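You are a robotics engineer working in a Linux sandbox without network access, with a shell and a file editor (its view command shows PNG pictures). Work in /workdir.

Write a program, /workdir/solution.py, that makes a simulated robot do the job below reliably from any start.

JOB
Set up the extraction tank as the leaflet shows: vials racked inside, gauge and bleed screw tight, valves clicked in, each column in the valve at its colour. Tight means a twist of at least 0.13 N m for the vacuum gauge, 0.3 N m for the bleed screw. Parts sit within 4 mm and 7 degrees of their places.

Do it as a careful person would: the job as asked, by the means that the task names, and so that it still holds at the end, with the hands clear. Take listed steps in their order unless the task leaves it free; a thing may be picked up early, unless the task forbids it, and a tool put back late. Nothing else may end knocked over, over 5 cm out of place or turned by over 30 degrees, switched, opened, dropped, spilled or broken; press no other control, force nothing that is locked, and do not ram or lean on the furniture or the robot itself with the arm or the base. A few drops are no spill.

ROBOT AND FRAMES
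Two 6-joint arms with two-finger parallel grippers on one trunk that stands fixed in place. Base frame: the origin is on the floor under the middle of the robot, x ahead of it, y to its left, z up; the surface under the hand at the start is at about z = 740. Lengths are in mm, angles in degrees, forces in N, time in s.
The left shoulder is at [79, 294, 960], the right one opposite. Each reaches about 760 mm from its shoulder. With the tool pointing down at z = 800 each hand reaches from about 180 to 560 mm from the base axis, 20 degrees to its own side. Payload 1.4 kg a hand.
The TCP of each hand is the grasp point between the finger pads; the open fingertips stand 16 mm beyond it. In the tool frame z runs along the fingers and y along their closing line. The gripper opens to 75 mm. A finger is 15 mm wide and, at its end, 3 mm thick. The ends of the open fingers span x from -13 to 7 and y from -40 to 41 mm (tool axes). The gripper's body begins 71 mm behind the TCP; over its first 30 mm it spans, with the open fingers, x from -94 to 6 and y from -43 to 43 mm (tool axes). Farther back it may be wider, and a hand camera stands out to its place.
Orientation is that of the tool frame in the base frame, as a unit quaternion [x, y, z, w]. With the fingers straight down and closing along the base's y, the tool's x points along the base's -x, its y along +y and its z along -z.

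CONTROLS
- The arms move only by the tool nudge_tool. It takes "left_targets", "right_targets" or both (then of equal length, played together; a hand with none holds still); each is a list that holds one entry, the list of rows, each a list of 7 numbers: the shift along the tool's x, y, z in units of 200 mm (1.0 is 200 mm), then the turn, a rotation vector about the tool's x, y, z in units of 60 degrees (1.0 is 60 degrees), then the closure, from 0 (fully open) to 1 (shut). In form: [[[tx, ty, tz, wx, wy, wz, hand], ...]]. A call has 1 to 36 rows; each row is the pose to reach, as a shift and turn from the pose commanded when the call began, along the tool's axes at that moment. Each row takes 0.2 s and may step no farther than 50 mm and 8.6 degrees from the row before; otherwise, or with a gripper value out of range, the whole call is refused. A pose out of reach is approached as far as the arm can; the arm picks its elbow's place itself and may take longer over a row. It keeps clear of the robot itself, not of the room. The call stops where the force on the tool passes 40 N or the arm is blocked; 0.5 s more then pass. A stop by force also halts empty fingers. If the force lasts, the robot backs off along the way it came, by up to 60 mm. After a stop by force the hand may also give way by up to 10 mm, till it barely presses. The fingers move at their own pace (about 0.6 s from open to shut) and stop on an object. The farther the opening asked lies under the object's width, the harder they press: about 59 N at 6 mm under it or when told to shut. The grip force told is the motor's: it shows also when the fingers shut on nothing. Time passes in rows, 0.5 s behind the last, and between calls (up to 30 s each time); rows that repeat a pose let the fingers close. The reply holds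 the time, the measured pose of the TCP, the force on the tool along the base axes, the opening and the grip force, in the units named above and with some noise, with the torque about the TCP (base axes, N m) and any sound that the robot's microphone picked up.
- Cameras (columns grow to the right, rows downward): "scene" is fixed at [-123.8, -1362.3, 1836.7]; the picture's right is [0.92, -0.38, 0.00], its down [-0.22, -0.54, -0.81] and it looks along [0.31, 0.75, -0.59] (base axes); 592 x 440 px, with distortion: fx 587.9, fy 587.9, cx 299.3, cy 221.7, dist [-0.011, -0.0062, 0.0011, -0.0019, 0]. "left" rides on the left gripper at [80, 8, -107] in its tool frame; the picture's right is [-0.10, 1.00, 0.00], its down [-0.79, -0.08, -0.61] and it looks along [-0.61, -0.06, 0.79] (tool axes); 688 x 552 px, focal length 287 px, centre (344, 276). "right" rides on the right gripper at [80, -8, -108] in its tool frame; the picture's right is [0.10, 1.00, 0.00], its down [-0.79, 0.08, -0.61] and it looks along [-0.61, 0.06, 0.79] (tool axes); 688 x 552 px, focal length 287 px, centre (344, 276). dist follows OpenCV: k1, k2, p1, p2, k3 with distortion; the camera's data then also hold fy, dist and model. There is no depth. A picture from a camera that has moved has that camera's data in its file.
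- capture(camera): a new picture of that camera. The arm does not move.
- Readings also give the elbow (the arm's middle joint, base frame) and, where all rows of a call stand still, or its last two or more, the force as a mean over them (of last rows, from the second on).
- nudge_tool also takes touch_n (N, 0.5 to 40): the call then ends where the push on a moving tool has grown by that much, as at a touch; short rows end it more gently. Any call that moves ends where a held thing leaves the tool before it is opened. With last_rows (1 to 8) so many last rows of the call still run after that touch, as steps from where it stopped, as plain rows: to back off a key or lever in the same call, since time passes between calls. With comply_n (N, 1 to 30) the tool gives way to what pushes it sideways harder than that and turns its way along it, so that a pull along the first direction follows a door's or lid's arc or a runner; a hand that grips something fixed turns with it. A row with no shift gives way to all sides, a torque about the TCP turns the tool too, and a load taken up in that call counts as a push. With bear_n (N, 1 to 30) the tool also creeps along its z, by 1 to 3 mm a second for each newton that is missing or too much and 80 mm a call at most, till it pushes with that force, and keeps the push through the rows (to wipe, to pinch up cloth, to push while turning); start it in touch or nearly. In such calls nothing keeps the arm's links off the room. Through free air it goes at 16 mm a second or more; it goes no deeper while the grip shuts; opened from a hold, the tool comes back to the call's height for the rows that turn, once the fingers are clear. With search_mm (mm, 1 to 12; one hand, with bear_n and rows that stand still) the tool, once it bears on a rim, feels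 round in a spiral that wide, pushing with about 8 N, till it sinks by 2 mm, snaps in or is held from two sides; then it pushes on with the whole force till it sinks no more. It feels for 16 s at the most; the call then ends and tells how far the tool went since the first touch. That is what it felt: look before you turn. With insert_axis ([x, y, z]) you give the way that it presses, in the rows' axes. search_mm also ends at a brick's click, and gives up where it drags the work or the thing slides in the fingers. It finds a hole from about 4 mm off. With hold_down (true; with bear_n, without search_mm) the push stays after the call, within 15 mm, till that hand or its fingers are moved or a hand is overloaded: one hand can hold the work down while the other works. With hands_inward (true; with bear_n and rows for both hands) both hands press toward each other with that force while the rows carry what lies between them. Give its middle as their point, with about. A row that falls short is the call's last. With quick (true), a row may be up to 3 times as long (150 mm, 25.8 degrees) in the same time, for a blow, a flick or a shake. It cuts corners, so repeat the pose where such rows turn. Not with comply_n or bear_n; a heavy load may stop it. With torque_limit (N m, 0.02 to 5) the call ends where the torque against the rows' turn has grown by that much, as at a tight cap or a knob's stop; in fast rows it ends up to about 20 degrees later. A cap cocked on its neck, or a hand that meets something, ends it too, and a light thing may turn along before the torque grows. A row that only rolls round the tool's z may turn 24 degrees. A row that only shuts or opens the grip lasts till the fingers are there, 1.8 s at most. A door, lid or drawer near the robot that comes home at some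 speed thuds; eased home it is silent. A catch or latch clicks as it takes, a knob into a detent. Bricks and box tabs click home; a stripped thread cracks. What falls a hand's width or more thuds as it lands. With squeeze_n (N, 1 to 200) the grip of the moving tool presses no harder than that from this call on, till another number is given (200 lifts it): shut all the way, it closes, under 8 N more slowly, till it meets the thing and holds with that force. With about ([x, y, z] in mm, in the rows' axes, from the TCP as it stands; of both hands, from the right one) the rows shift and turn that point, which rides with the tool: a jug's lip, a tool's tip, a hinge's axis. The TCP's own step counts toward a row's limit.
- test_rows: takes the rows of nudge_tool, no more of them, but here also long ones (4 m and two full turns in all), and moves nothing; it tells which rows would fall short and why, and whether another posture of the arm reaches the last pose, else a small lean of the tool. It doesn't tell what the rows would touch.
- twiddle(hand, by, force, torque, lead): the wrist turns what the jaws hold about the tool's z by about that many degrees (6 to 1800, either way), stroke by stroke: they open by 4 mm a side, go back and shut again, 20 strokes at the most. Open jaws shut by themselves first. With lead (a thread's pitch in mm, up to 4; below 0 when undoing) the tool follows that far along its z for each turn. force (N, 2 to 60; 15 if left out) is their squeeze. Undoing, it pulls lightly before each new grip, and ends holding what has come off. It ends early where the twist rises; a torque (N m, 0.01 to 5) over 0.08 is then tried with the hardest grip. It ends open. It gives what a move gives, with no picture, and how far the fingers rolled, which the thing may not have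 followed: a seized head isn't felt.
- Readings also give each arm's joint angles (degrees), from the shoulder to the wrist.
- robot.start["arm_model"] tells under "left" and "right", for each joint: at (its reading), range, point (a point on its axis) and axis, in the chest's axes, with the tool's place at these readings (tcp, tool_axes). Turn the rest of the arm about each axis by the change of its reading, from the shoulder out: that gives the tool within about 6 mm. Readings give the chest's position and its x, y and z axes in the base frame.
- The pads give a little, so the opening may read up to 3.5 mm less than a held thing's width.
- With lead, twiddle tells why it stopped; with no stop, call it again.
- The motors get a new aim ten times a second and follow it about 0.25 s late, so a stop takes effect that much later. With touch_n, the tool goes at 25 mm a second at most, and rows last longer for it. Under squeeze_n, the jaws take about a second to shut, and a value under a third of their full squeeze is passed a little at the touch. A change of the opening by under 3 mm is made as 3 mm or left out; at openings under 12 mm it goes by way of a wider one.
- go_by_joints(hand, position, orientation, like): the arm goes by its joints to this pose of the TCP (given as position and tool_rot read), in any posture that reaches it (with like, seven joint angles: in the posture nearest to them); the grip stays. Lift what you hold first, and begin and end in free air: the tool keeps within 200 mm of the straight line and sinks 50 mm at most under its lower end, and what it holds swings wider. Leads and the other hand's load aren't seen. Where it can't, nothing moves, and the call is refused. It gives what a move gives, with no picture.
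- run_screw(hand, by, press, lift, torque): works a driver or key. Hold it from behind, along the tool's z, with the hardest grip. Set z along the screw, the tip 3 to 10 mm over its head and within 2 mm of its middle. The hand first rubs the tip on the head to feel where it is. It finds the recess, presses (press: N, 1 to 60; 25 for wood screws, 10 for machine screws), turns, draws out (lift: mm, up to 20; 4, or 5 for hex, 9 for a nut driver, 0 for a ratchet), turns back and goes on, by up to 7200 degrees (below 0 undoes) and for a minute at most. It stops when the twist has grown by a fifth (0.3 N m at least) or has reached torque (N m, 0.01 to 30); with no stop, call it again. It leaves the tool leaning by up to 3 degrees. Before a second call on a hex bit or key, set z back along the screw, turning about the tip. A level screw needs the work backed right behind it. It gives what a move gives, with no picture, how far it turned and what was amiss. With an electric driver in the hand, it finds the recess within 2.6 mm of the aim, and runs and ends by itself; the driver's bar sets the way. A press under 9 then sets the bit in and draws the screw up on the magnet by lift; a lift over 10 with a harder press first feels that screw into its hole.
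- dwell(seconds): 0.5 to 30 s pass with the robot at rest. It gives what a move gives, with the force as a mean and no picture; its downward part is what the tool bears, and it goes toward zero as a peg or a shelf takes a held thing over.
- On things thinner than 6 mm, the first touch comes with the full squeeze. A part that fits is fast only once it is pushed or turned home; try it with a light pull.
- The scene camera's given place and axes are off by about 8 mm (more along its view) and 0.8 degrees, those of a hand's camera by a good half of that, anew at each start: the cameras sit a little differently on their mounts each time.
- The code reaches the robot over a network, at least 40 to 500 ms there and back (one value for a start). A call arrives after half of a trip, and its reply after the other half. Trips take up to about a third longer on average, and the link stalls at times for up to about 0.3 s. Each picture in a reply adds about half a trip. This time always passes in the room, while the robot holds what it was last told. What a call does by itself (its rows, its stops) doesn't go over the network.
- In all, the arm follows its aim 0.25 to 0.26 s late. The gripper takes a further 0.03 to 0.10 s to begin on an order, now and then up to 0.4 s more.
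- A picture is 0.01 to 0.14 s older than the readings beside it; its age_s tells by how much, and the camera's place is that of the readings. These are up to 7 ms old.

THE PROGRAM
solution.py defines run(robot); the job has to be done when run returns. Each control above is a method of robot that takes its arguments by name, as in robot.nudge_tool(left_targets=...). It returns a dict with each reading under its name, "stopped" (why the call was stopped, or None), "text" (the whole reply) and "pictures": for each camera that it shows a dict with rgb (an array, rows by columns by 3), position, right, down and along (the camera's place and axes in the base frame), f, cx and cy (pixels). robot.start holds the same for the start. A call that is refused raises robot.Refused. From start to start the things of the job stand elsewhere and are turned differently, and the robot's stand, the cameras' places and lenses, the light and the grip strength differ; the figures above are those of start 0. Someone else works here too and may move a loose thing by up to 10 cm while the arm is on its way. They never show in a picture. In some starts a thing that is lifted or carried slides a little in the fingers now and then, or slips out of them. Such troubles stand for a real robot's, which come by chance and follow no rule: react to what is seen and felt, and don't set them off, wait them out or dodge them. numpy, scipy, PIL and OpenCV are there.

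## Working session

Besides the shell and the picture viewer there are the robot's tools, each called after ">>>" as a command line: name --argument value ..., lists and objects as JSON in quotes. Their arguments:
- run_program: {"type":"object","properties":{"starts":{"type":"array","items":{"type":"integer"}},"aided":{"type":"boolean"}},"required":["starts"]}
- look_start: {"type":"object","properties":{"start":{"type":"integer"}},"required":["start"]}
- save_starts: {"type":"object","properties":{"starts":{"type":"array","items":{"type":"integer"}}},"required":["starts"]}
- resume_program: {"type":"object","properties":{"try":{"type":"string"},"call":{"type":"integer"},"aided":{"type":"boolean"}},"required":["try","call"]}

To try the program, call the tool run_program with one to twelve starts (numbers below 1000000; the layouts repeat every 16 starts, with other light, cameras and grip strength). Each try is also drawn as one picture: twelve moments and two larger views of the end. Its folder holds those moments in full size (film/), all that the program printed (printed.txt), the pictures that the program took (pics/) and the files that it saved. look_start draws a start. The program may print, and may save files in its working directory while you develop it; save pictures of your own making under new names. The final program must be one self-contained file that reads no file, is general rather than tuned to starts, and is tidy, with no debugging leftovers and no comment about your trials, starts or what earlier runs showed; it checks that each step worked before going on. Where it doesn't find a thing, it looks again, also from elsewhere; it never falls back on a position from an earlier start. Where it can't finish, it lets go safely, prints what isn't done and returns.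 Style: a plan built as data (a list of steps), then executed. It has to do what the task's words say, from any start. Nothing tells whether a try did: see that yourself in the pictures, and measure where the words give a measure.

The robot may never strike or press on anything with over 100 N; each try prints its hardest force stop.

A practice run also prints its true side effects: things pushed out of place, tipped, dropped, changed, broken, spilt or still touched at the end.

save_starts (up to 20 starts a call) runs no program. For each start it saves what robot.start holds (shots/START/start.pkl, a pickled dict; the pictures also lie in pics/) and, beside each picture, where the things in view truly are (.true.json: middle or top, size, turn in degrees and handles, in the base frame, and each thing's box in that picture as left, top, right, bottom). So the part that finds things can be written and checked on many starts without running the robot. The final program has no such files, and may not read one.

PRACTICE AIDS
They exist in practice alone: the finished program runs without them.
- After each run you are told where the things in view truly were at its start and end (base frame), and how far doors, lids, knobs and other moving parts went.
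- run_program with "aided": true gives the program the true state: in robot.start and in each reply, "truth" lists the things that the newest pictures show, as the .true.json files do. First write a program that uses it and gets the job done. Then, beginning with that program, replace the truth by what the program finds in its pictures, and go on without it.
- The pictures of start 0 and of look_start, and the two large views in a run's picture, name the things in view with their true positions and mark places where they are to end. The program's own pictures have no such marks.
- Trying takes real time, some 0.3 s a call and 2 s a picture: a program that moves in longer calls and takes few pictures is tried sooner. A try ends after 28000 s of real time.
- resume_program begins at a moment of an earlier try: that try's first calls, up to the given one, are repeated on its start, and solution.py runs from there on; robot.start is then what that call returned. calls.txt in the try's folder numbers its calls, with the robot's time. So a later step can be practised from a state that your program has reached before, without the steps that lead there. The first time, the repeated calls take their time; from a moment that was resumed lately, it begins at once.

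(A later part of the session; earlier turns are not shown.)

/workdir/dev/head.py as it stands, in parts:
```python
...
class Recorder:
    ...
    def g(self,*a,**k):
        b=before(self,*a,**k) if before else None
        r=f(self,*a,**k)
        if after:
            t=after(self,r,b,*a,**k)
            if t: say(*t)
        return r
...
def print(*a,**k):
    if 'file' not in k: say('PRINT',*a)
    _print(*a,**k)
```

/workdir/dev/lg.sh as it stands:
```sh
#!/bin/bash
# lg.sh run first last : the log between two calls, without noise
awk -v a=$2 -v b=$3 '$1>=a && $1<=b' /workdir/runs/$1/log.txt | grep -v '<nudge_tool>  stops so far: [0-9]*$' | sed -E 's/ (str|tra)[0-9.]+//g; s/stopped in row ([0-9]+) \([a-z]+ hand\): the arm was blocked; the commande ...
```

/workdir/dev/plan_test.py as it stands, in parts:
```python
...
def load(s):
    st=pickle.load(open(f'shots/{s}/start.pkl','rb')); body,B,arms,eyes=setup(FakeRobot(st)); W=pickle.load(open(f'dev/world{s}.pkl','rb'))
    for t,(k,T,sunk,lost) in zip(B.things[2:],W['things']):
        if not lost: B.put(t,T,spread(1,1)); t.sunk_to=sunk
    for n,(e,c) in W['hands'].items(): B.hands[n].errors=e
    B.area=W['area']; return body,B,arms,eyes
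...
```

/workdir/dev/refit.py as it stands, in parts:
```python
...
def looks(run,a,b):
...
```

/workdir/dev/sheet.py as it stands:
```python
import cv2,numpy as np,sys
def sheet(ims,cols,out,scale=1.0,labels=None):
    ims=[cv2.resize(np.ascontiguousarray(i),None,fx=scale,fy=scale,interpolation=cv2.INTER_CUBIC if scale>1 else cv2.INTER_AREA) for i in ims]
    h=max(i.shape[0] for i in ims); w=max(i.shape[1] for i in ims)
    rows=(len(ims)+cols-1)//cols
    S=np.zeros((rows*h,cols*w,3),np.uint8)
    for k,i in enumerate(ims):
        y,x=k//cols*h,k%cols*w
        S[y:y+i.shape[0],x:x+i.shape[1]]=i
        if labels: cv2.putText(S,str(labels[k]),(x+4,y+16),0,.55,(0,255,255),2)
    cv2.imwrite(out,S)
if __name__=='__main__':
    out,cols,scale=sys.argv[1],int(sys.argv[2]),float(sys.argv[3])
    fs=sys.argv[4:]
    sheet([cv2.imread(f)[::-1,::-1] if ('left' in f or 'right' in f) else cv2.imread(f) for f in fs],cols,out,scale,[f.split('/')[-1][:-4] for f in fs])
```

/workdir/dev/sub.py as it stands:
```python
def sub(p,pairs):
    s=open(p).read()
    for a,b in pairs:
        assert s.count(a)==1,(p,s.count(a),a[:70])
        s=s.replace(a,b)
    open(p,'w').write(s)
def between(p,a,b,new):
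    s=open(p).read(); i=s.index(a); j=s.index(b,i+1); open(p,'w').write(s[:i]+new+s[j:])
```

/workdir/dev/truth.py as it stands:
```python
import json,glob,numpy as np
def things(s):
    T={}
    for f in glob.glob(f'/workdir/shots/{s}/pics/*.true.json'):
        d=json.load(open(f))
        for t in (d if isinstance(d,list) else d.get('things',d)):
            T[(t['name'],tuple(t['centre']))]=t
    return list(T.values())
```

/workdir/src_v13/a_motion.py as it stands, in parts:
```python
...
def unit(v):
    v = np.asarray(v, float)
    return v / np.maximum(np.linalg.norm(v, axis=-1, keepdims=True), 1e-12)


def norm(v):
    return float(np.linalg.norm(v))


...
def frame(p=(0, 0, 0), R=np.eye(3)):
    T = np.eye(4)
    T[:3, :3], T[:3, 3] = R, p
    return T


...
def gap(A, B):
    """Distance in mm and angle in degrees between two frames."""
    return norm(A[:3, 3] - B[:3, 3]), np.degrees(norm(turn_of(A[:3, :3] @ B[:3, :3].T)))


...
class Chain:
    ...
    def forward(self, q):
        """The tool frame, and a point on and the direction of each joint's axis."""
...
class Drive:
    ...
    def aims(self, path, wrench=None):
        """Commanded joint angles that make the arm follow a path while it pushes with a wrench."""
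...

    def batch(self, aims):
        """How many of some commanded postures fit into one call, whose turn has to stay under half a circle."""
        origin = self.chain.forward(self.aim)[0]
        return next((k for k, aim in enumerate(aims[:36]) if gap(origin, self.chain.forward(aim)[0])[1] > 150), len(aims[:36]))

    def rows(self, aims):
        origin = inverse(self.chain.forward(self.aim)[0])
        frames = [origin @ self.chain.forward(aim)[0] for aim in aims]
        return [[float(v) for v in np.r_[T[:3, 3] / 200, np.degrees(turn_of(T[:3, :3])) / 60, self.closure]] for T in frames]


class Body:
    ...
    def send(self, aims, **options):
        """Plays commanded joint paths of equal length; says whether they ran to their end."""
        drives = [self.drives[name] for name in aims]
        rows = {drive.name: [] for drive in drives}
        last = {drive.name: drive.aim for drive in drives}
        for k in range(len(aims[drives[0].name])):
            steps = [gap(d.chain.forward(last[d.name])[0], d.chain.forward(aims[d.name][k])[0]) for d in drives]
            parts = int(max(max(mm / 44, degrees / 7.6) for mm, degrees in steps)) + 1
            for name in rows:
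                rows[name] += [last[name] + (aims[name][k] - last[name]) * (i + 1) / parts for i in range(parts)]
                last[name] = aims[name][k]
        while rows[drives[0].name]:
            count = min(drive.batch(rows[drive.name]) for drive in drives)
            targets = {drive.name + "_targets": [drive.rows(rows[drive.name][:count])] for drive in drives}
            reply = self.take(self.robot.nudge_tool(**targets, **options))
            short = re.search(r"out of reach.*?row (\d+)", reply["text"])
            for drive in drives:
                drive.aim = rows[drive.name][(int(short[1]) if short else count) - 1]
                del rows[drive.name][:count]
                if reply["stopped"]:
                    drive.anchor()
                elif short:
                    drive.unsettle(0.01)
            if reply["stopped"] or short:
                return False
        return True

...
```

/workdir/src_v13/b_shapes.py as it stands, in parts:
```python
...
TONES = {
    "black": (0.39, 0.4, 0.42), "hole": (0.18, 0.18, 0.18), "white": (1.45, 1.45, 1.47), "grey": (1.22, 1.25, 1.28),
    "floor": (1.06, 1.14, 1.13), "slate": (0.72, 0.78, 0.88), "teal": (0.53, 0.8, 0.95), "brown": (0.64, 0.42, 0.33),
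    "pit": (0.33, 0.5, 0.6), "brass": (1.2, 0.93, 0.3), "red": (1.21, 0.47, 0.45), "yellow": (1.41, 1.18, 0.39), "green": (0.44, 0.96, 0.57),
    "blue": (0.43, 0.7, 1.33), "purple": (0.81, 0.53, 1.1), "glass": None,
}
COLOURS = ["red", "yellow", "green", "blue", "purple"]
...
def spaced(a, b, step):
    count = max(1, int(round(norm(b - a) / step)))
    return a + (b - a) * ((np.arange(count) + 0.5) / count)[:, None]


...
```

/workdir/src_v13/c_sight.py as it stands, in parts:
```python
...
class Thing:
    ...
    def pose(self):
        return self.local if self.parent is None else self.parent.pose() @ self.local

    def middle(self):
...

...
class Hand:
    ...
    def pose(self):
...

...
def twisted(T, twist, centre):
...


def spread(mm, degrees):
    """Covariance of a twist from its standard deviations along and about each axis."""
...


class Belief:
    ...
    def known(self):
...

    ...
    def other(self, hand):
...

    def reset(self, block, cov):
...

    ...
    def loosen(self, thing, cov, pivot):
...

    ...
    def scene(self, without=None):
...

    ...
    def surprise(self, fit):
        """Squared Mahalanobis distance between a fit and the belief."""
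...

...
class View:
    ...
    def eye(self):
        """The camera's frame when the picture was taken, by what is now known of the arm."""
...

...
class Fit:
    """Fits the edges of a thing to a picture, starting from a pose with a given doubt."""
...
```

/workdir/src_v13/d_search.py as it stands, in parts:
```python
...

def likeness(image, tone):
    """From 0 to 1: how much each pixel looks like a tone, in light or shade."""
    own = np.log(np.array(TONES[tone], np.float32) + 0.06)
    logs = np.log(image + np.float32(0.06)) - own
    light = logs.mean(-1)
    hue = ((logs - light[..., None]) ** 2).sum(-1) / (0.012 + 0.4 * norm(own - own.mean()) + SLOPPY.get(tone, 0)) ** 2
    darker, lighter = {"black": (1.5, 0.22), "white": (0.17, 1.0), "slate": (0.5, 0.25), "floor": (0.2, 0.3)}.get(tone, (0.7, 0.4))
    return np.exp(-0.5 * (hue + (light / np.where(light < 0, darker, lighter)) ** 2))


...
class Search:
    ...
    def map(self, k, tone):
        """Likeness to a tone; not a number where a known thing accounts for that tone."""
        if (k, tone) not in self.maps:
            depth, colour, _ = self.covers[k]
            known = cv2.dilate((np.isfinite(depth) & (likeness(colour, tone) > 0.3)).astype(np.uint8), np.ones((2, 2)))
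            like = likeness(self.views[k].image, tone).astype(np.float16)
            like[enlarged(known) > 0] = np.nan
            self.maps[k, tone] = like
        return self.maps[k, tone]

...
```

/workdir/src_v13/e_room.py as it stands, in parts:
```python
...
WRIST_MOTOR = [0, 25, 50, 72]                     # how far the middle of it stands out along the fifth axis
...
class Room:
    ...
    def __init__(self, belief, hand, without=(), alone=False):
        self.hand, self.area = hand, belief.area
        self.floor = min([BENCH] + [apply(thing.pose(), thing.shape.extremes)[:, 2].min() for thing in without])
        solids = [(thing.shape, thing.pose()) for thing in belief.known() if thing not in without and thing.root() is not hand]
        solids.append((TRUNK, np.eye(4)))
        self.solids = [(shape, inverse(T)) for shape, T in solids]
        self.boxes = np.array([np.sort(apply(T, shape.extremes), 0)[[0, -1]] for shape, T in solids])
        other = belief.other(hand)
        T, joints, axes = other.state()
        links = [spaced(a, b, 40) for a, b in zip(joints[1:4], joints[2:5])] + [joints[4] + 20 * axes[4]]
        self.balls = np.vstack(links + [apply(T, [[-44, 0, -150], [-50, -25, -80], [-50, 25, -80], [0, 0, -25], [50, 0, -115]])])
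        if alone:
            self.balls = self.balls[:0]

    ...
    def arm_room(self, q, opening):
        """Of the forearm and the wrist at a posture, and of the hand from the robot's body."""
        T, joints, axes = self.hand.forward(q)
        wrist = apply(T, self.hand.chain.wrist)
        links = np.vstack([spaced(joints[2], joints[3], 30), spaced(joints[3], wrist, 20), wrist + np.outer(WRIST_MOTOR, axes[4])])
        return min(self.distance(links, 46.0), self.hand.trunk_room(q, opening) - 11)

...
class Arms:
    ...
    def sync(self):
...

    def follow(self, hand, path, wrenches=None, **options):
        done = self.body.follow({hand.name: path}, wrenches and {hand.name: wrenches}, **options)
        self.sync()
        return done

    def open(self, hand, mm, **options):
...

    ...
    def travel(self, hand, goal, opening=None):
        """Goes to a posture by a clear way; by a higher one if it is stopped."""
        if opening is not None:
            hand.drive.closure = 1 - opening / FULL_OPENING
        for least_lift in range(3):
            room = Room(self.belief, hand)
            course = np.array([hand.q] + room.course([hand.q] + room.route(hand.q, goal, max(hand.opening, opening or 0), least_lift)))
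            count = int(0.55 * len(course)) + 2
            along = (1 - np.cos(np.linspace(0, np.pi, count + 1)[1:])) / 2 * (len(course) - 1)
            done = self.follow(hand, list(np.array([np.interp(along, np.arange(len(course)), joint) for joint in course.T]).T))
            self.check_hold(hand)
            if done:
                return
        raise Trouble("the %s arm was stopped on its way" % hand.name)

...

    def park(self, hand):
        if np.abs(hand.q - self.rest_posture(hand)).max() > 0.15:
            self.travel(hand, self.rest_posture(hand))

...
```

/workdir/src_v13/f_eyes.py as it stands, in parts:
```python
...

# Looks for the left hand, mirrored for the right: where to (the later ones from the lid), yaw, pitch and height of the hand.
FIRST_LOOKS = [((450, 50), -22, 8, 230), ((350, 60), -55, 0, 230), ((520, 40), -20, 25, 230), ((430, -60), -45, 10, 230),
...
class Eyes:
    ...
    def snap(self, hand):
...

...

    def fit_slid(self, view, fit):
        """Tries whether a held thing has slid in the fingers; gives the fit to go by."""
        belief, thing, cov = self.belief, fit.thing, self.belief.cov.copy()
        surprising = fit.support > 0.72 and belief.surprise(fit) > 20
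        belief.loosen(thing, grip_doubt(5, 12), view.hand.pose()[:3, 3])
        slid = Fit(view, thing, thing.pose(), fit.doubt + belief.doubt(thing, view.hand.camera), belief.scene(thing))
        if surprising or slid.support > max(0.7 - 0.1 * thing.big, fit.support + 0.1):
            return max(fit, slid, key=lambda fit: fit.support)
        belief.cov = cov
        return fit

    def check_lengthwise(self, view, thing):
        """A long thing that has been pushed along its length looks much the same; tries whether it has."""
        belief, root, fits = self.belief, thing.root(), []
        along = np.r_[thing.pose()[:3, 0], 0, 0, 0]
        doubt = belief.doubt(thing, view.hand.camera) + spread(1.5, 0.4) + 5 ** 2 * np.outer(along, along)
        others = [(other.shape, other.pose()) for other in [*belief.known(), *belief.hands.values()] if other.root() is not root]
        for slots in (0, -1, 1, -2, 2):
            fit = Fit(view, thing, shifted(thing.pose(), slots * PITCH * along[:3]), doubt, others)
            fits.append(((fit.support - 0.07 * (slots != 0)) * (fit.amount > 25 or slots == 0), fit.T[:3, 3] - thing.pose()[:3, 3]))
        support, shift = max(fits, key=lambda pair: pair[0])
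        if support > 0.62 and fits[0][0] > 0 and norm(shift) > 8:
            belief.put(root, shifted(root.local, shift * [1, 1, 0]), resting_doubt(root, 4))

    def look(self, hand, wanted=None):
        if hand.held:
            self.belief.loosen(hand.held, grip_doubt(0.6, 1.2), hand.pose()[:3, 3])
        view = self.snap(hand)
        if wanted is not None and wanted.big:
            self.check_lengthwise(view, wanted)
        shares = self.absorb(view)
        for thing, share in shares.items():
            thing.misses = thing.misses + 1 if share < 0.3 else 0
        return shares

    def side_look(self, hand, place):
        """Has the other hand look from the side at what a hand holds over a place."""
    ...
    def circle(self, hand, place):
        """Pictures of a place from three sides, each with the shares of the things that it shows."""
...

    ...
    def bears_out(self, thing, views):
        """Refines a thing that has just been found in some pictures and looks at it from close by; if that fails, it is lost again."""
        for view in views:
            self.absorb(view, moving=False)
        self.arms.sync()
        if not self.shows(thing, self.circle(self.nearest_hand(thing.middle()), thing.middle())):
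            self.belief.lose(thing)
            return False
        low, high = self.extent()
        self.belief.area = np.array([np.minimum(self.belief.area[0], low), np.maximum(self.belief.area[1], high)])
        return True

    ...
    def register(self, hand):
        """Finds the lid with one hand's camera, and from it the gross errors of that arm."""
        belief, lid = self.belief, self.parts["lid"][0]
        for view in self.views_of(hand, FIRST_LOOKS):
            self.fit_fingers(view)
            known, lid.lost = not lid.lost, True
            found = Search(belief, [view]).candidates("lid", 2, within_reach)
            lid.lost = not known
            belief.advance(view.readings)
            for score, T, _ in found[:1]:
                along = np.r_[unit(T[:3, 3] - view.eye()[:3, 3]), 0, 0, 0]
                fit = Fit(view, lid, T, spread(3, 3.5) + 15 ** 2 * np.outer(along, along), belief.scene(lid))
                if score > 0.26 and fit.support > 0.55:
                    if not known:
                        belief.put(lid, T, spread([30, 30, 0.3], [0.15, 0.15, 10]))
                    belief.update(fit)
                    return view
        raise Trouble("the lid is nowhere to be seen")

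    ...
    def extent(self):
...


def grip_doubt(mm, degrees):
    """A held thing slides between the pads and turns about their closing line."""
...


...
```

View /workdir/v/a.png

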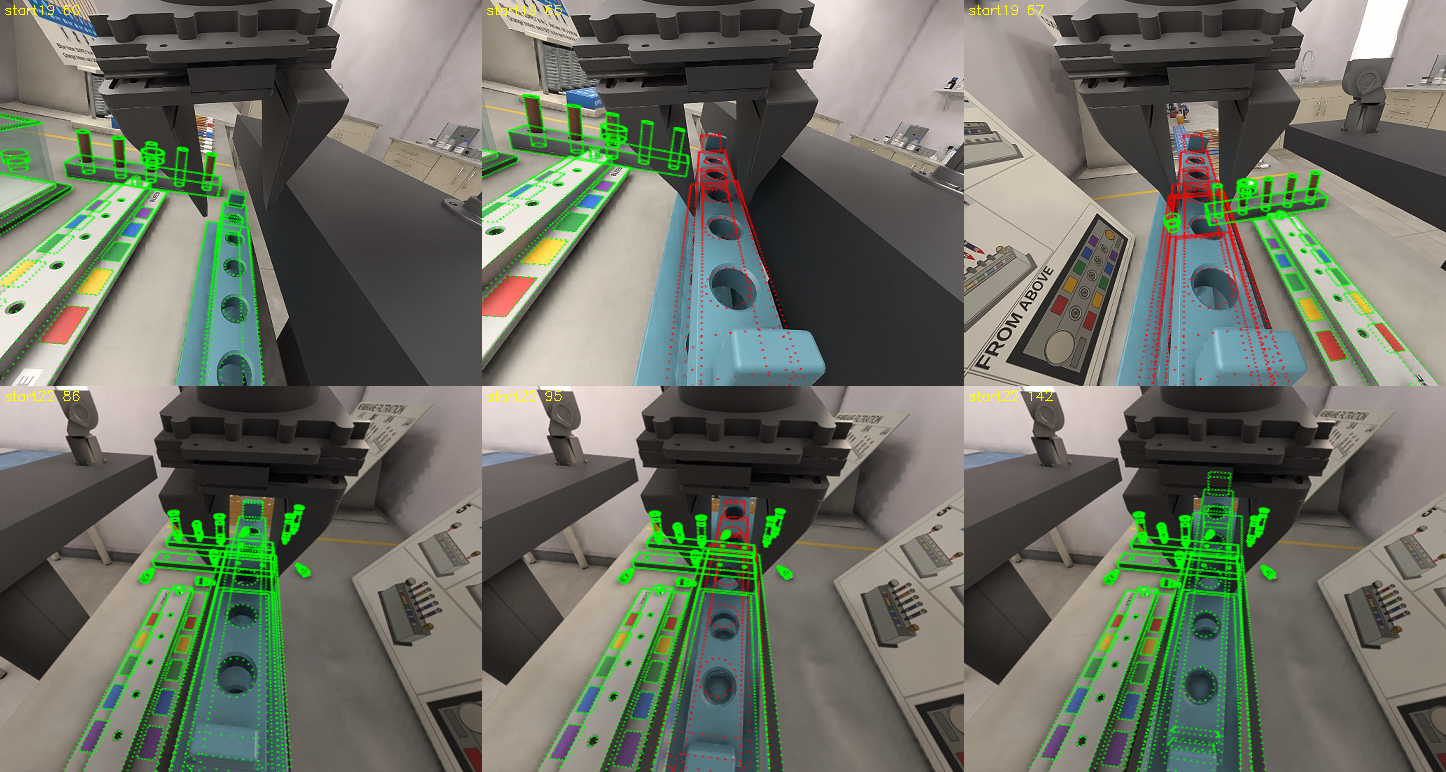

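```bash
cd /workdir
cat dev/refit.py dev/rep.py dev/lib.py | head -120
```

```text
"""refit one kind in the stored looks of a run"""
from rep import *
def looks(run,a,b):
    start,calls=load_calls(run); L=pickle.load(open(f'/workdir/runs/{run}/looks.pkl','rb'))
    W=pickle.load(open(f'/workdir/runs/{run}/survey.pkl','rb')); body,B,arms,eyes=setup(FakeRobot(start))
    for n,(e,c) in W['hands'].items(): B.hands[n].errors=e; B.hands[n].camera.local=c
    L={l['call']:l for l in L}
    for k,(n,kw,r) in enumerate(calls[:b]):
        if isinstance(r,str) or n=='test_rows': continue
        if n!='capture': body.take(r); continue
        if k+1 in L and k>=a:
            l=L[k+1]; h=B.hands[kw['camera']]; B.advance(body.readings()); h.camera.local=inverse(h.pose())@l['eye']
            for t in B.things[2:]: t.lost=True
            for kind,T,_ in l['things']:
                t=next(t for t in eyes.parts[kind] if t.lost); B.put(t,T,spread(1,1))
            yield k+1,B,eyes,View(B,h,full(r)['pictures'][h.name],body.readings())
if __name__=='__main__':
  for s in (0,7,12,5):
    log=open(f'/workdir/runs/010_start{s}/log.txt').read().split('\n'); a,b=[int(l.split()[0]) for l in log if "'rack_vial', 0" in l or "STEP ('set_lid" in l][:2]; o=[]
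    for k,B,eyes,v in looks(f'010_start{s}',a,b):
        t=eyes.parts['rack'][0]; f=Fit(v,t,t.pose(),spread(2,.8),B.scene(t))
        if f.amount>25: o.append('%.2f/%d(%.1f %.1f %.1f)'%(f.support,f.amount,*f.moved[:3]))
    print(s,*o[:14])
from lib import *
import time
from truth import things as truth_things
class End(Exception): pass
def load_calls(run):
    start,calls=pickle.load(open(f'/workdir/runs/{run}/calls.pkl','rb'))
    files=sorted((f for f in glob.glob(f'/workdir/runs/{run}/pics/*.png') if not os.path.basename(f).startswith('000_')),key=lambda f:int(os.path.basename(f).split('_')[0]))
    for c in calls:
        if c[0]=='capture' and not isinstance(c[2],str):
            for p in c[2]['pictures'].values():
                if isinstance(p['rgb'],int): p['rgb']=files[p['rgb']]
    return start,calls
class Replay:
    Refused=KeyError
    def __init__(s,run):
        s.start,s.calls=load_calls(run); s.k=0; s.npic=0
    def __getattr__(s,name):
        def call(**k):
            if s.k>=len(s.calls): raise End()
            n,k0,r=s.calls[s.k][:3]; s.k+=1
            if n!=name: raise End('diverged at %d: %s for %s'%(s.k,name,n))
            s.npic+=name=='capture'
            return full(r)
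        return call
def full(r):
    if r.get('pictures'): r=dict(r); r['pictures']={n:{**p,'rgb':np.ascontiguousarray(cv2.imread(p['rgb'])[...,::-1]) if isinstance(p['rgb'],str) else cv2.imdecode(p['rgb'],-1)} for n,p in r['pictures'].items()}
    return r
def setup(robot):
    body=Body(robot); B=Belief(body,robot.start['pictures']); arms=Arms(body,B); return body,B,arms,Eyes(body,B,arms)
def shots_of(run):
    "(hand, picture, readings) of every capture"
    R=Replay(run); body=Body(R); out=[]
    for c in R.calls:
        n,k,r=c[:3]
        if isinstance(r,str) or n=='test_rows': continue
        if n=='capture': out.append((k['camera'],full(r)['pictures'][k['camera']],c[3] if len(c)>3 else body.readings()))
        else: body.take(r)
    return R.start,out
def offline_survey(run):
    start,S=shots_of(run); body,B,arms,eyes=setup(FakeRobot(start)); V=[]; left=list(S)
    def views_of(hand,looks,origin=(0,0)):
        for _ in looks:
            if not left or left[0][0]!=hand.name: return
            n,p,r=left.pop(0); V.append(View(B,hand,p,r)); V[-1].grey=hand.grey; yield V[-1]
    eyes.views_of=views_of; eyes.survey(); return B,eyes,V
def wire(view,B,things,s=2,gain=150):
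    B.advance(view.readings); eye=view.hand.camera.pose()
    im=np.ascontiguousarray(cv2.resize(np.clip(view.image*gain,0,255).astype(np.uint8)[...,::-1],None,fx=s,fy=s,interpolation=cv2.INTER_CUBIC))
    for t in things:
        T=t.pose(); pts=t.shape.edges(apply(inverse(T),eye[:3,3]),3)[0]; px,l=view.project(eye,apply(T,pts))
        for p in px[(l[:,2]>30)&view.inside(px)]: cv2.circle(im,tuple(np.round(((p+.5)*s-.5)*16).astype(int)),10,(0,255,0),-1,cv2.LINE_AA,4)
    return np.ascontiguousarray(im[::-1,::-1])
def compare(B,s):
    TT=truth_things(s%16); C=np.array([t['centre'] for t in TT]); lid=B.things[2]
    W=[T for k,T in true_things(s) if k=='lid'][0]@inverse(lid.pose()); o=[]
    for t in B.things[2:]:
        if t.lost: o.append(t.kind[:3]+':LOST'); continue
        c=apply(W,t.middle()); d=np.linalg.norm(C-c,axis=1).min()
        if d>4 and t.kind not in('strip','tray'): o.append('%s:%.1f'%(t.kind[:3],d) if d<15 else '%s(%d,%d,%d)'%(t.kind[:3],*c))
    return ' '.join(o)
"""loads src/*.py into one namespace; offline stubs"""
import glob,pickle,sys,types,numpy as np,cv2,os
np.set_printoptions(precision=2,suppress=True,linewidth=190)
sys.path.insert(0,'/workdir/dev')
for _f in sorted(glob.glob('/workdir/src/*.py')): exec(compile(open(_f).read(),_f,'exec'))
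from sheet import sheet
class FakeRobot:
    def __init__(s,start): s.start=start
def offline(start):
    body=Body(FakeRobot(start)); return body,Belief(body,start['pictures'])
def draw(view,fits,s=2,gain=150,crop=None):
    im=cv2.resize(np.clip(view.image*gain,0,255).astype(np.uint8)[...,::-1],None,fx=s,fy=s,interpolation=cv2.INTER_CUBIC)
    im=np.ascontiguousarray(im)
    for f in fits:
        if not hasattr(f,'errors'): continue
        px=view.project(np.eye(4),apply(f.relative,f.points))[0]
        for p,e,u in zip(px,f.errors,f.sure):
            c=(0,255,0) if abs(e)<.6 and u>.5 else (0,255,255) if abs(e)<1.2 and u>.5 else (0,0,255)
            cv2.circle(im,tuple(np.round(((p+.5)*s-.5)*16).astype(int)),int(8*s**.5),c,-1,cv2.LINE_AA,4)
    if crop is not None:
        x,y,r=crop; x=int(np.clip(x,r,688-r)); y=int(np.clip(y,r,552-r)); im=im[(y-r)*s:(y+r)*s,(x-r)*s:(x+r)*s]
    return np.ascontiguousarray(im[::-1,::-1])
KIND={'vacuum tank':'tank','vial rack':'rack','tank lid':'lid','collection vial':'vial','vacuum gauge':'gauge','bleed screw':'screw'}
def true_things(s):
    from truth import things
    out=[]; cols=None
    for t in things(s%16):
        if t['name'] in KIND: out.append((KIND[t['name']],frame([*t['centre'][:2],t['foot_top_z'][0]],spin(t['yaw']))))
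    return out
def readings_of(p): return {n:(q-BACKLASH*p['way']*(n==p['hand']),p['opening'] if n==p['hand'] else 75.) for n,q in p['qs'].items()}
def scene_of(B,thing): return [(t.shape,t.pose()) for t in B.known()+list(B.hands.values()) if t is not thing]
```

```bash
cd /workdir; export OPENBLAS_NUM_THREADS=1; cat > dev/t_flip.py <<'E'
from refit import *
W={'valve':21,'vial':33,**dict.fromkeys(COLOURS,38.75)}
for run in sys.argv[1:]:
    o=[]
    for k,B,eyes,v in looks(run,0,9999):
        cam=v.hand.camera
        for t in B.known():
            if t.kind not in W or t.kind=='vial' or norm(t.middle()-cam.pose()[:3,3])>230: continue
            held=norm(t.middle()-v.hand.pose()[:3,3])<32 and v.hand.opening<20
            if not held and abs(t.pose()[2,2])>.7: continue
            d=spread(1.5,3); f=Fit(v,t,t.pose(),d,B.scene(t)); g=Fit(v,t,t.pose()@frame([0,0,2*W[t.kind]],np.diag([1.,-1,-1])),d,B.scene(t))
            if f.amount>8 and g.amount>8: o.append((k,t.kind[:3],'H' if held else 'l',f.support,g.support,f.amount,g.amount))
    D=np.array([r[3]-r[4] for r in o])
    print(run,len(o),'margin pct',np.percentile(D,[5,10,25,50,75]) if len(o) else '')
    print('   ',' | '.join('%d %s%s %.2f %.2f (%d %d)'%r for r in o if r[3]-r[4]<.1))
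E
(python dev/t_flip.py 013_start{16,17,18} > /tmp/a.txt &  python dev/t_flip.py 013_start{19,22,24} > /tmp/b.txt; wait); cat /tmp/a.txt /tmp/b.txt | cut -c1-1800
```

```text
013_start16 24 margin pct [0.03 0.1  0.31 0.37 0.46]
    549 vall 0.54 0.51 (50 48) | 558 vall 0.63 0.60 (34 27) | 630 vall 0.05 0.03 (66 63)
013_start17 75 margin pct [-0.35 -0.28 -0.16  0.07  0.3 ]
    90 vall 0.47 0.88 (97 93) | 99 valH 0.37 0.67 (94 73) | 106 vall 0.54 0.93 (92 89) | 562 vall 0.60 0.89 (100 93) | 567 vall 0.65 0.92 (107 83) | 616 valH 0.94 0.85 (69 83) | 683 vall 0.50 0.99 (63 85) | 690 valH 0.53 0.90 (76 101) | 693 valH 0.51 0.86 (67 90) | 703 valH 0.50 0.76 (48 43) | 764 valH 0.42 0.55 (59 62) | 766 valH 0.33 0.54 (69 73) | 777 valH 0.35 0.32 (38 68) | 779 valH 0.41 0.54 (58 69) | 788 valH 0.12 0.30 (45 60) | 790 valH 0.40 0.61 (56 62) | 800 valH 0.31 0.31 (37 55) | 802 valH 0.41 0.54 (54 63) | 807 valH 0.13 0.34 (42 53) | 809 valH 0.31 0.36 (57 74) | 816 valH 0.35 0.36 (34 52) | 818 valH 0.33 0.36 (57 68) | 828 valH 0.16 0.36 (44 56) | 830 valH 0.27 0.35 (59 72) | 836 valH 0.09 0.38 (40 53) | 838 valH 0.32 0.52 (53 62) | 841 valH 0.19 0.30 (64 70) | 843 valH 0.39 0.30 (66 72) | 852 valH 0.37 0.54 (56 62) | 861 valH 0.42 0.36 (34 50) | 867 valH 0.39 0.32 (54 48) | 869 vall 0.98 0.97 (23 26) | 872 valH 0.39 0.36 (52 66) | 887 valH 0.49 0.42 (52 70) | 889 valH 0.53 0.66 (53 57) | 899 valH 0.46 0.47 (37 60) | 1004 valH 0.62 0.76 (59 70) | 1006 valH 0.47 0.67 (47 61) | 1015 valH 0.38 0.64 (42 52) | 1017 valH 0.48 0.59 (52 65)
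013_start18 34 margin pct [-0.06  0.04  0.2   0.28  0.35]
    97 vall 0.29 0.31 (18 13) | 102 vall 0.18 0.37 (23 9) | 528 valH 0.73 0.88 (24 13) | 655 valH 0.28 0.27 (60 68)
013_start19 49 margin pct [0.17 0.18 0.28 0.38 0.49]
    883 greH 0.96 0.96 (153 144)
013_start22 61 margin pct [-0.15 -0.05  0.04  0.28  0.41]
    58 vall 0.96 0.99 (11 16) | 600 vall 0.05 0.09 (72 82) | 705 blul 1.00 0.96 (113 102) | 714 blul 1.00 0.96 (122 111) | 781 vall 0.54 0.94 (90 97) | 881 blul 0.93 0.89 (95 94) | 921 blul 0.96 0.95 (156 137) | 928 bluH 0.86 0.80 (176 151) | 935 blul 0.49 0.51 (158 136) | 937 blul 0.94 0.89 (100 102) | 951 blul 0.96 0.88 (114 104) | 959 bluH 0.73 0.90 (98 71) | 968 bluH 0.84 0.93 (96 67) | 970 bluH 0.73 0.88 (116 84) | 977 bluH 0.83 0.93 (95 70) | 979 bluH 0.77 0.95 (93 65) | 991 bluH 0.87 0.86 (84 70) | 998 bluH 0.86 0.87 (108 81)
013_start24 88 margin pct [-0.36 -0.22  0.07  0.22  0.33]
    623 vall 0.52 0.80 (69 75) | 628 vall 0.45 0.82 (72 80) | 635 vall 0.57 0.93 (72 65) | 677 vall 0.48 0.84 (92 89) | 686 valH 0.34 0.76 (62 58) | 693 vall 0.49 0.84 (95 86) | 696 vall 0.73 0.93 (84 94) | 709 valH 0.59 0.85 (35 60) | 711 valH 0.48 0.85 (41 63) | 721 valH 0.24 0.89 (35 53) | 830 valH 0.35 0.42 (63 70) | 860 valH 0.36 0.41 (61 70) | 887 valH 0.41 0.43 (57 73) | 890 valH 0.75 0.77 (68 58) | 892 valH 0.65 0.73 (72 61) | 902 valH 0.65 0.83 (57 48) | 926 valH 0.29 0.20 (65 89) | 935 valH 0.35 0.26 (48 57) | 944 valH 0.26 0.20 (64 82) | 955 valH 0.33 0.26 (61 84) | 964 valH 0.30 0.28 (73 77) | 971 valH 0.36 0.26 (72 83) | 981 valH 0.30 0.23 (74 72) | 988 valH 0.32 0.24 (73 75) | 991 valH 0.26 0.17 (63 78) | 1028 valH 0.42 0.52 (56 66) | 1030 valH 0.58 0.64 (58 56)
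```

```bash
cd /workdir; export OPENBLAS_NUM_THREADS=1; dev/lg.sh 013_start22 915 1037 140; python dev/show.py 013_start22 957,959,968,970 3 60 blue
```

```text
917 look l 
917 put green [1. 0.8 0.8] lean 1.3
917 STEP column 4 in its valve
917 plan blue [342.2 195. 747.3] axis [-0.4 0.9 0. ] right a120 w15 [-4.9 0. 59.5] cost 14.0 STOP [303.7 -113.8 749.6] None 11.8s
921 look r pur0.40
925 straddle (335 213 757 y-249 p32) err [-0.7 -1.3 -2.8] open 32
926 grasp 18.2/14.8 26N
928 look r blu0.93 shift [0.7 -2. -0.6] 1.7deg
929 carry (291 -65 776 y88 p30) open 18.2 [-11.7 -7.5 20.4] lean 0.5
931 lower [4.8 3.2 9.4] -> [6.5 4.2 -1.4] F [-1. -0.8 5.4]
935 look r lid0.54 rac0.33 blu0.48 via0.47
935 put blue [6.4 4.2 0. ] lean 0.0
935 plan blue [310.1 -74.6 749.6] axis [0. 1. 0.] right a55 w15 [0. 0. 32.] cost 6.7 0.5s
937 look r rac0.36
949 PRINT Trying again, since the fingers don't get round the blue column.
949 plan blue [315.7 -73.4 748.4] axis [0. 1. -0.] right a65 w15 [-3.2 0. 35.7] cost 7.5 4.3s
951 look r rac0.18
953 straddle (319 -66 759 y-267 p-29) err [-1.2 -1.1 -0.7] open 32
954 grasp 14.5/14.8 29N
956 look r rac0.20 blu0.96 shift [0.2 -0.2 -1.8] 1.7deg
959 look r rac0.31 blu0.74 shift [-0.6 0. 0.9] 2.0deg
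959 carry (393 -180 921 y14 p66) open 14.5 [-3.7 -1.1 16.7] lean 1.5
961 look l blu0.65 shift [-0.7 0.1 0.4] 0.6deg
962 side look [-3.7 -1.1 16.7] -> [-1.9 -0.3 18.5] lean 2.4
965 lower [-0.3 0.3 12.4] -> [5. 2.4 4.9] F [0.9 0.1 2.4]
966 push 5 [1.2 1.8 -0.3] F [1.2 0.3 4.1] lean 0.8
968 look r rac0.26 blu0.87 via0.25 via0.26 via0.19 via0.25 via0.29 shift [0. -0. 0.4] 0.5deg
968 NOT ENTERED [4.7 1.1 0.6] lean 0.5 
970 look r blu0.77 shift [-0.4 0. 0.6] 1.0deg
974 lower [0.2 0.4 13.6] -> [5.9 2.7 4.1] F [1.4 -0.1 2.3]
975 push 5 [3.6 2. -1.1] F [1.1 -0.4 4.3] lean 1.3
977 look r rac0.33 blu0.83 via0.26 via0.32 via0.23 via0.22 via0.32 shift [-0.4 0. 0.6] 0.0deg
977 NOT ENTERED [5.9 1.9 0.3] lean 1.7 
979 look r rac0.39 blu0.79 shift [-0.5 0.1 0.7] 1.0deg
981 look l blu0.92 shift [-2. 1. 2.9] 6.9deg
982 side look [6.1 2.1 23.5] -> [10.2 4.3 25.9] lean 9.4
987 lower [-0.2 -0.6 13.1] -> [4.6 1.1 7.6] F [-3.3 -0.9 4.8]
988 push 5 [3.8 0.9 6.5] F [-1.2 1. 7.7] lean 1.7
989 NOT ENTERED [5. 1.4 7.6] lean 2.3 
991 look r rac0.59 blu0.90 shift [-0.9 -0.7 1. ] 3.8deg
995 lower [0.7 0.5 12.9] -> [6.1 2.4 7.5] F [-3.1 -2.5 5.3]
996 push 5 [0.3 0.6 -0.8] F [-0.1 0.7 4.5] lean 0.5
998 look r rac0.34 blu0.92 via0.18 shift [1.4 -0.4 -2. ] 1.6deg
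998 entered [-0.5 -0.2 0.5] lean 0.5 
1002 look r 
1002 put blue [-0.5 -0.2 -0.2] lean 2.7
1002 STEP column 5 in its valve
1002 plan purple [404.9 142.6 781.1] axis [0. 0. 1.] right a-30 w15 [0. 0. 45.] cost 2.9 0.9s
1005 look r 
1011 straddle (402 143 797 y-195 p-30) err [0.1 0.5 1.6] open 32
1012 grasp 15.6/14.8 27N
1014 look r pur1.00 shift [0.4 -0. -1.1] 0.3deg
1017 look r pur1.00 shift [0.7 0. -1. ] 0.1deg
1017 carry (395 -210 938 y-90 p-30) open 15.6 [-10.4 3. 19.4] lean 0.8
1019 look l rac0.58 pur0.78 shift [-4.6 -1.3 1.5] 4.6deg
1020 side look [-10.4 3. 19.4] -> [-10.5 -0.6 16.5] lean 5.2
1023 lower [0.7 -0.3 14.2] -> [0.8 2.3 8.7] F [-1.2 -1.9 4.4]
1024 push 5 [0.4 1.4 7.9] F [-1.1 -1.3 5.2] lean 1.7
1025 NOT ENTERED [0.5 1.7 8.9] lean 2.3 
1027 look r pur1.00 shift [1.2 -1.1 -1.1] 1.7deg
1030 lower [-0.1 -0.3 11.4] -> [-1.2 -0.2 1.7] F [0.1 -2.5 5.5]
1031 push 5 [-1.7 -1. 0.6] F [1.2 -1.3 7.1] lean 0.5
1033 look r pur1.00 shift [0.7 -0.1 -0.9] 0.1deg
1033 entered [-1.8 -0.4 2.9] lean 0.4 
1037 look r 
1037 put purple [-0. -0. 2.9] lean 0.0
1037 STEP checking the lid and the columns
```

View /workdir/v/a.png

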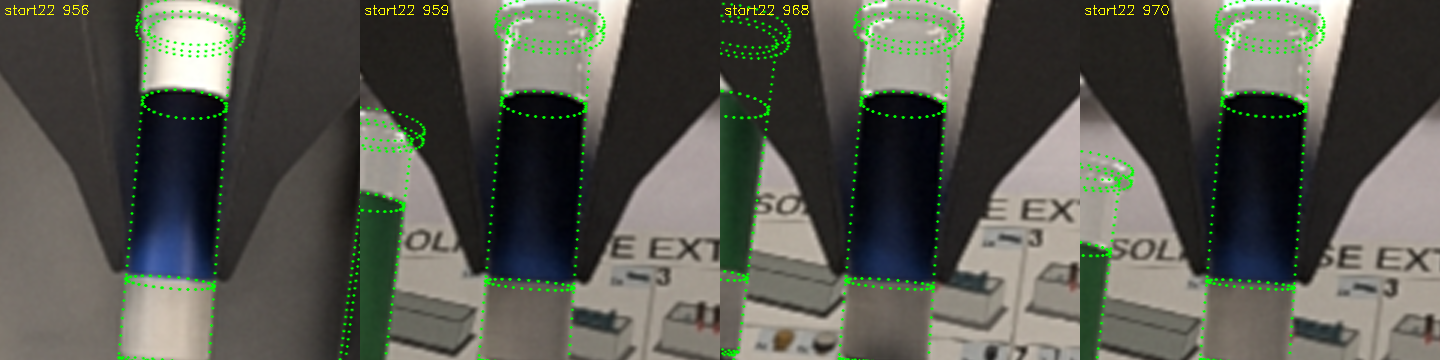

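```bash
cd /workdir; export OPENBLAS_NUM_THREADS=1; cat > dev/t_rows.py <<'E'
from rep import *
for s in (16,17,18,19,21,22,24):
    start,calls=pickle.load(open(f'runs/013_start{s}/calls.pkl','rb')); mx=np.zeros(3)
    for i,(n,k,r) in enumerate(calls):
        if n!='nudge_tool': continue
        for key in ('left_targets','right_targets'):
            if key in k:
                R=np.vstack([np.zeros(7),k[key][0]]); d=np.linalg.norm(np.diff(R[:,:3],axis=0),axis=1).max()*200; v=np.linalg.norm(np.diff(R[:,3:6],axis=0),axis=1).max()*60
                Q=Rotation.from_rotvec(R[:,3:6]*60,degrees=True); rel=np.degrees((Q[1:]*Q[:-1].inv()).magnitude().max())
                if isinstance(r,str): print(s,i,'refused',d,v,rel,r[:150])
                else: mx=np.maximum(mx,[d,v,rel])
    print(s,'accepted max',mx)
E
python dev/t_rows.py
```

```text
16 accepted max [43.99  7.85  7.59]
17 accepted max [43.94  7.79  7.6 ]
18 689 refused 34.900271961299566 8.782044744093767 8.782044744093769 row 1 steps farther than a row can; nothing moved
18 783 refused 63.72159312384632 3.5972656835788177 3.5761346349940246 row 7 steps farther than a row can; nothing moved
18 784 refused 63.5036778733253 3.5807369172601575 3.5601009550633904 row 7 steps farther than a row can; nothing moved
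18 785 refused 63.5036778733253 3.5807369172601575 3.5601009550633904 row 7 steps farther than a row can; nothing moved
18 786 refused 63.5036778733253 3.5807369172601575 3.5601009550633904 row 7 steps farther than a row can; nothing moved
18 accepted max [43.99  7.91  7.91]
19 accepted max [47.1   7.65  7.61]
21 87 refused 62.24086778751644 3.5888926415101725 3.5710640092684325 row 8 steps farther than a row can; nothing moved
21 88 refused 62.07730421711136 3.583612013025064 3.565787989394865 row 8 steps farther than a row can; nothing moved
21 89 refused 62.07730421711136 3.583612013025064 3.565787989394865 row 8 steps farther than a row can; nothing moved
21 90 refused 62.07730421711136 3.583612013025064 3.565787989394865 row 8 steps farther than a row can; nothing moved
21 91 refused 62.07730421711136 3.583612013025064 3.565787989394865 row 8 steps farther than a row can; nothing moved
21 92 refused 62.07730421711136 3.583612013025064 3.565787989394865 row 8 steps farther than a row can; nothing moved
21 accepted max [43.27  7.56  7.53]
22 accepted max [43.97  8.49  7.6 ]
24 accepted max [43.9   7.71  7.62]
```

```bash
cd /workdir; export OPENBLAS_NUM_THREADS=1; cat > /tmp/p1.py <<'E'
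from sub import *
sub('src/a_motion.py',[
('''    def batch(self, aims):
        """How many of some commanded postures fit into one call, whose turn has to stay under half a circle."""
        origin = self.chain.forward(self.aim)[0]
        return next((k for k, aim in enumerate(aims[:36]) if gap(origin, self.chain.forward(aim)[0])[1] > 150), len(aims[:36]))
''','''    def fits_rows(self, a, b, count):
        """Whether a number of rows will do to get from one commanded posture to another."""
        frames = [self.chain.forward(a + (b - a) * k / count)[0] for k in range(count + 1)]
        return all(mm < 44 and degrees < 7.6 for mm, degrees in map(gap, frames, frames[1:]))

    def batch(self, aims):
        """How many of some commanded postures fit into one call, whose turn has to stay under half a circle."""
        turns = 60 * np.array(self.rows(aims[:36]))[:, 3:6]
        steps = np.linalg.norm(np.diff(turns, axis=0, prepend=0), axis=1)
        return int(np.argmax(np.r_[(np.linalg.norm(turns, axis=1) > 150) | (steps > 8.4), True]))
'''),
('''            steps = [gap(d.chain.forward(last[d.name])[0], d.chain.forward(aims[d.name][k])[0]) for d in drives]
            parts = int(max(max(mm / 44, degrees / 7.6) for mm, degrees in steps)) + 1
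''','''            parts = next(n for n in range(1, 999) if all(d.fits_rows(last[d.name], aims[d.name][k], n) for d in drives))
'''),
])
sub('src/e_room.py',[
('[joints[4] + 20 * axes[4]]','[joints[4] + 20 * other.side * axes[4]]'),
('''        links = np.vstack([spaced(joints[2], joints[3], 30), spaced(joints[3], wrist, 20), wrist + np.outer(WRIST_MOTOR, axes[4])])
''','''        motor = wrist + np.outer(WRIST_MOTOR, self.hand.side * axes[4])
        links = np.vstack([spaced(joints[2], joints[3], 30), spaced(joints[3], wrist, 20), motor])
'''),
('''        for least_lift in range(3):
            room = Room''','''        self.sync()
        for least_lift in range(3):
            room = Room'''),
('''    def park(self, hand):
''','''    def park(self, hand):
        self.sync()
'''),
])
sub('src/d_search.py',[
('''def likeness(image, tone):
    """From 0 to 1: how much each pixel looks like a tone, in light or shade."""
    own = np.log(np.array(TONES[tone], np.float32) + 0.06)
''','''def likeness(image, tone, gloss=0.0):
    """From 0 to 1: how much each pixel looks like a tone, in light or shade."""
    own = np.log(np.array(TONES[tone], np.float32) + 0.06 + gloss)
'''),
('''            like = likeness(self.views[k].image, tone).astype(np.float16)
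''','''            glosses = (0, 0.22) if tone in COLOURS else (0,)
            like = np.max([likeness(self.views[k].image, tone, gloss) for gloss in glosses], 0).astype(np.float16)
'''),
])
sub('src/f_eyes.py',[
('if score > 0.26 and fit.support > 0.55:','if fit.support > (0.55 if score > 0.26 else 0.78) and fit.amount > 100:'),
('''        low, high = self.extent()
        self.belief.area = np.array([np.minimum(self.belief.area[0], low), np.maximum(self.belief.area[1], high)])
''','''        self.belief.area = np.sort(np.vstack([self.belief.area, thing.middle()[:2]]), 0)[[0, -1]]
'''),
])
between('src/f_eyes.py','    def fit_slid(','    def check_lengthwise(','''    def fit_slid(self, view, fit):
        """Tries whether a held thing has slid or swung in the fingers; gives the fit to go by."""
        belief, thing, cov = self.belief, fit.thing, self.belief.cov.copy()
        pads, closing = view.hand.pose()[:3, 3], view.hand.pose()[:3, 1]
        surprising = fit.support > 0.72 and belief.surprise(fit) > 20
        belief.loosen(thing, spread([5, 1, 5], [4, 4, 2]) if thing.big else grip_doubt(5, 12), pads)
        doubt = fit.doubt + belief.doubt(thing, view.hand.camera)
        swung = [twisted(thing.pose(), np.r_[0, 0, 0, np.radians(angle) * closing], pads) for angle in (SWINGS if thing.big else [0])]
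        slid = max((Fit(view, thing, T, doubt, belief.scene(thing)) for T in swung), key=lambda fit: fit.support)
        # A slide along the line of sight hardly shows, so it takes more proof.
        unseen = abs(slid.moved[:3] @ unit(thing.middle() - fit.eye[:3, 3])) * (not thing.big)
        if surprising or slid.support > max(0.7 - 0.1 * thing.big, fit.support + 0.1 + 0.015 * unseen):
            belief.loosen(thing, grip_doubt(0, 12 * thing.big), pads)
            return max(fit, slid, key=lambda fit: fit.support)
        belief.cov = cov
        return fit

    def check_ends(self, view, thing):
        """From afar a valve or a column looks much the same end for end; tries which way round it is."""
        belief, (waist, margin, least) = self.belief, ENDS[thing.kind]
        doubt = belief.doubt(thing, view.hand.camera) + spread(1.5, 3)
        flip = frame([0, 0, 2 * waist], np.diag([1.0, -1.0, -1.0]))
        same, flipped = (Fit(view, thing, thing.pose() @ T, doubt, belief.scene(thing)) for T in (np.eye(4), flip))
        if flipped.support > max(0.72, same.support + margin) and min(same.amount, flipped.amount) > least:
            thing.local = thing.local @ flip
            belief.reset(thing, 0.0)
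            belief.loosen(thing, spread(1.5, 3), thing.middle())

    def has_come_along(self, hand, seat):
        """Whether a seat has been drawn up by the thing that was to be lifted out of it."""
        host, view = seat.host, self.snap(hand)
        doubt = self.belief.doubt(host, hand.camera) + spread([1.5, 1.5, 6], [2.5, 2.5, 0.5])
        fit = Fit(view, host, host.pose(), doubt, self.belief.scene(host))
        return fit.support > 0.6 and ((fit.T - host.pose()) @ seat.frame)[2, 3] > 6

''')
sub('src/f_eyes.py',[
('''        if wanted is not None and wanted.big:
            self.check_lengthwise(view, wanted)
''','''        if wanted is not None and wanted.big:
            self.check_lengthwise(view, wanted)
        for thing in self.belief.known():
            loose = not thing.fast if thing.kind == "valve" else thing.parent is None and abs(thing.pose()[2, 2]) < 0.7
            if thing.kind in ENDS and loose and norm(thing.middle() - view.eye()[:3, 3]) < 230:
                self.check_ends(view, thing)
'''),
('''# Looks for the left hand''','''SWINGS = [0, -8, 8, -16, 16, -24, 24]             # degrees by which a long thing may have swung between the pads
# The height that a thing is most nearly mirrored about, and the gain of support and the amount of edges that show it reversed.
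ENDS = {"valve": (21, 0.17, 30), **dict.fromkeys(COLOURS, (38.75, 0.035, 85))}

# Looks for the left hand'''),
])
E
PYTHONPATH=dev python /tmp/p1.py; cat dev/t_reg.py; python dev/t_reg.py 013_start{25,26,30,16,19} 2>&1 | tail -30
```

```text
from rep import *
for run in sys.argv[1:]:
    start,shots=shots_of(run); body,B,arms,eyes=setup(FakeRobot(start)); lid=eyes.parts['lid'][0]; print(run,'f',shots[0][1]['f'])
    for name,p,rd in shots[:int(os.environ.get('N',3))]:
        h=B.hands[name]; view=View(B,h,p,rd); eyes.fit_fingers(view)
        found=Search(B,[view]).candidates('lid',2,within_reach); B.advance(view.readings)
        for score,T,_ in found[:1]:
            along=np.r_[unit(T[:3,3]-view.eye()[:3,3]),0,0,0]
            fit=Fit(view,lid,T,spread(3,3.5)+15**2*np.outer(along,along),B.scene(lid))
            cols=[sample(view.image,view.project(view.eye(),apply(fit.T,[[x,y,12] for y in(-28,28)]))[0][None])[0] for x in SLOTS]
            print('  ',name,h.grey,'score %.2f sup %.2f'%(score,fit.support),T[:3,3],heading(T[:3,0]).__round__(),*[c[np.argmax(c.std(1))] for c in cols])
013_start25 f 287.0
   right [163.08 152.1  144.68] score 0.33 sup 0.92 [447.95 -29.39 740.  ] -86 [1.55 0.7  0.68] [1.56 1.53 0.68] [0.73 1.29 0.89] [0.76 1.05 1.74] [1.14 0.89 1.49]
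   right [154.88 145.37 138.71] score 0.32 sup 0.93 [446.49 -35.48 740.  ] -85 [1.54 0.67 0.65] [1.65 1.54 0.64] [0.71 1.26 0.87] [0.75 1.05 1.77] [1.16 0.9  1.5 ]
   right [160.34 150.71 144.28] score 0.29 sup 0.95 [452.78 -27.92 740.  ] -87 [1.59 0.85 0.84] [1.59 1.64 0.9 ] [0.9  1.4  1.05] [0.96 1.2  1.77] [1.29 1.08 1.6 ]
013_start26 f 287.0
   right [180.32 179.54 180.52] score 0.26 sup 0.91 [477.18 -88.17 740.  ] -91 [1.16 0.63 0.65] [1.33 1.14 0.64] [0.66 0.98 0.76] [0.64 0.81 1.24] [0.85 0.67 1.04]
   right [167.03 166.48 167.87] score 0.28 sup 0.88 [472.15 -85.11 740.  ] -91 [1.2  0.62 0.63] [1.4  1.19 0.65] [0.66 1.   0.77] [0.66 0.83 1.27] [0.9  0.72 1.11]
   right [188.94 188.14 188.96] score 0.25 sup 0.91 [478.94 -92.81 740.  ] -90 [1.13 0.69 0.71] [1.25 1.08 0.67] [0.69 0.96 0.78] [0.69 0.82 1.21] [0.85 0.71 1.03]
013_start30 f 287.0
   right [218.82 217.12 205.78] score 0.28 sup 0.96 [ 493.35 -166.8   740.  ] -89 [1.16 0.72 0.73] [1.17 1.16 0.77] [0.68 1.01 0.78] [0.63 0.81 1.24] [0.83 0.61 1.07]
   right [201.38 199.9  190.37] score 0.29 sup 0.95 [ 490.26 -163.69  740.  ] -89 [1.15 0.68 0.69] [1.24 1.16 0.74] [0.7  1.02 0.79] [0.68 0.85 1.29] [0.9  0.71 1.13]
   right [216.72 214.95 204.23] score 0.31 sup 0.97 [ 495.64 -167.67  740.  ] -89 [1.14 0.67 0.68] [1.18 1.15 0.73] [0.66 0.99 0.76] [0.64 0.8  1.24] [0.84 0.65 1.07]
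013_start16 f 287.0
   right [167.97 161.66 153.09] score 0.41 sup 0.90 [ 465.89 -114.37  740.  ] -96 [1.29 0.53 0.52] [1.49 1.27 0.47] [0.48 1.03 0.64] [0.47 0.77 1.45] [0.83 0.55 1.13]
   right [158.38 152.26 144.51] score 0.39 sup 0.91 [ 488.98 -114.29  740.  ] -95 [1.15 0.44 0.42] [1.33 1.12 0.37] [0.44 0.93 0.58] [0.44 0.72 1.33] [0.8  0.54 1.08]
   right [146.68 141.72 135.02] score 0.37 sup 0.93 [ 482.85 -109.45  740.  ] -93 [1.13 0.43 0.42] [1.31 1.07 0.35] [0.47 1.02 0.62] [0.43 0.74 1.42] [0.84 0.52 1.14]
013_start19 f 287.0
   right [188.04 180.44 169.25] score 0.38 sup 0.98 [334.26 -25.31 740.  ] -93 [1.19 0.49 0.48] [1.35 1.17 0.48] [0.47 0.92 0.6 ] [0.56 0.81 1.4 ] [0.9  0.63 1.18]
   right [179.68 171.9  161.25] score 0.35 sup 0.90 [337.96 -37.43 740.  ] -95 [1.26 0.53 0.52] [1.41 1.28 0.61] [0.61 1.07 0.74] [0.64 0.88 1.45] [1.   0.78 1.28]
   right [194.92 187.16 175.8 ] score 0.35 sup 0.90 [336.63 -39.57 740.  ] -93 [1.25 0.51 0.5 ] [1.31 1.24 0.58] [0.45 0.94 0.59] [0.46 0.75 1.36] [0.85 0.57 1.14]
```

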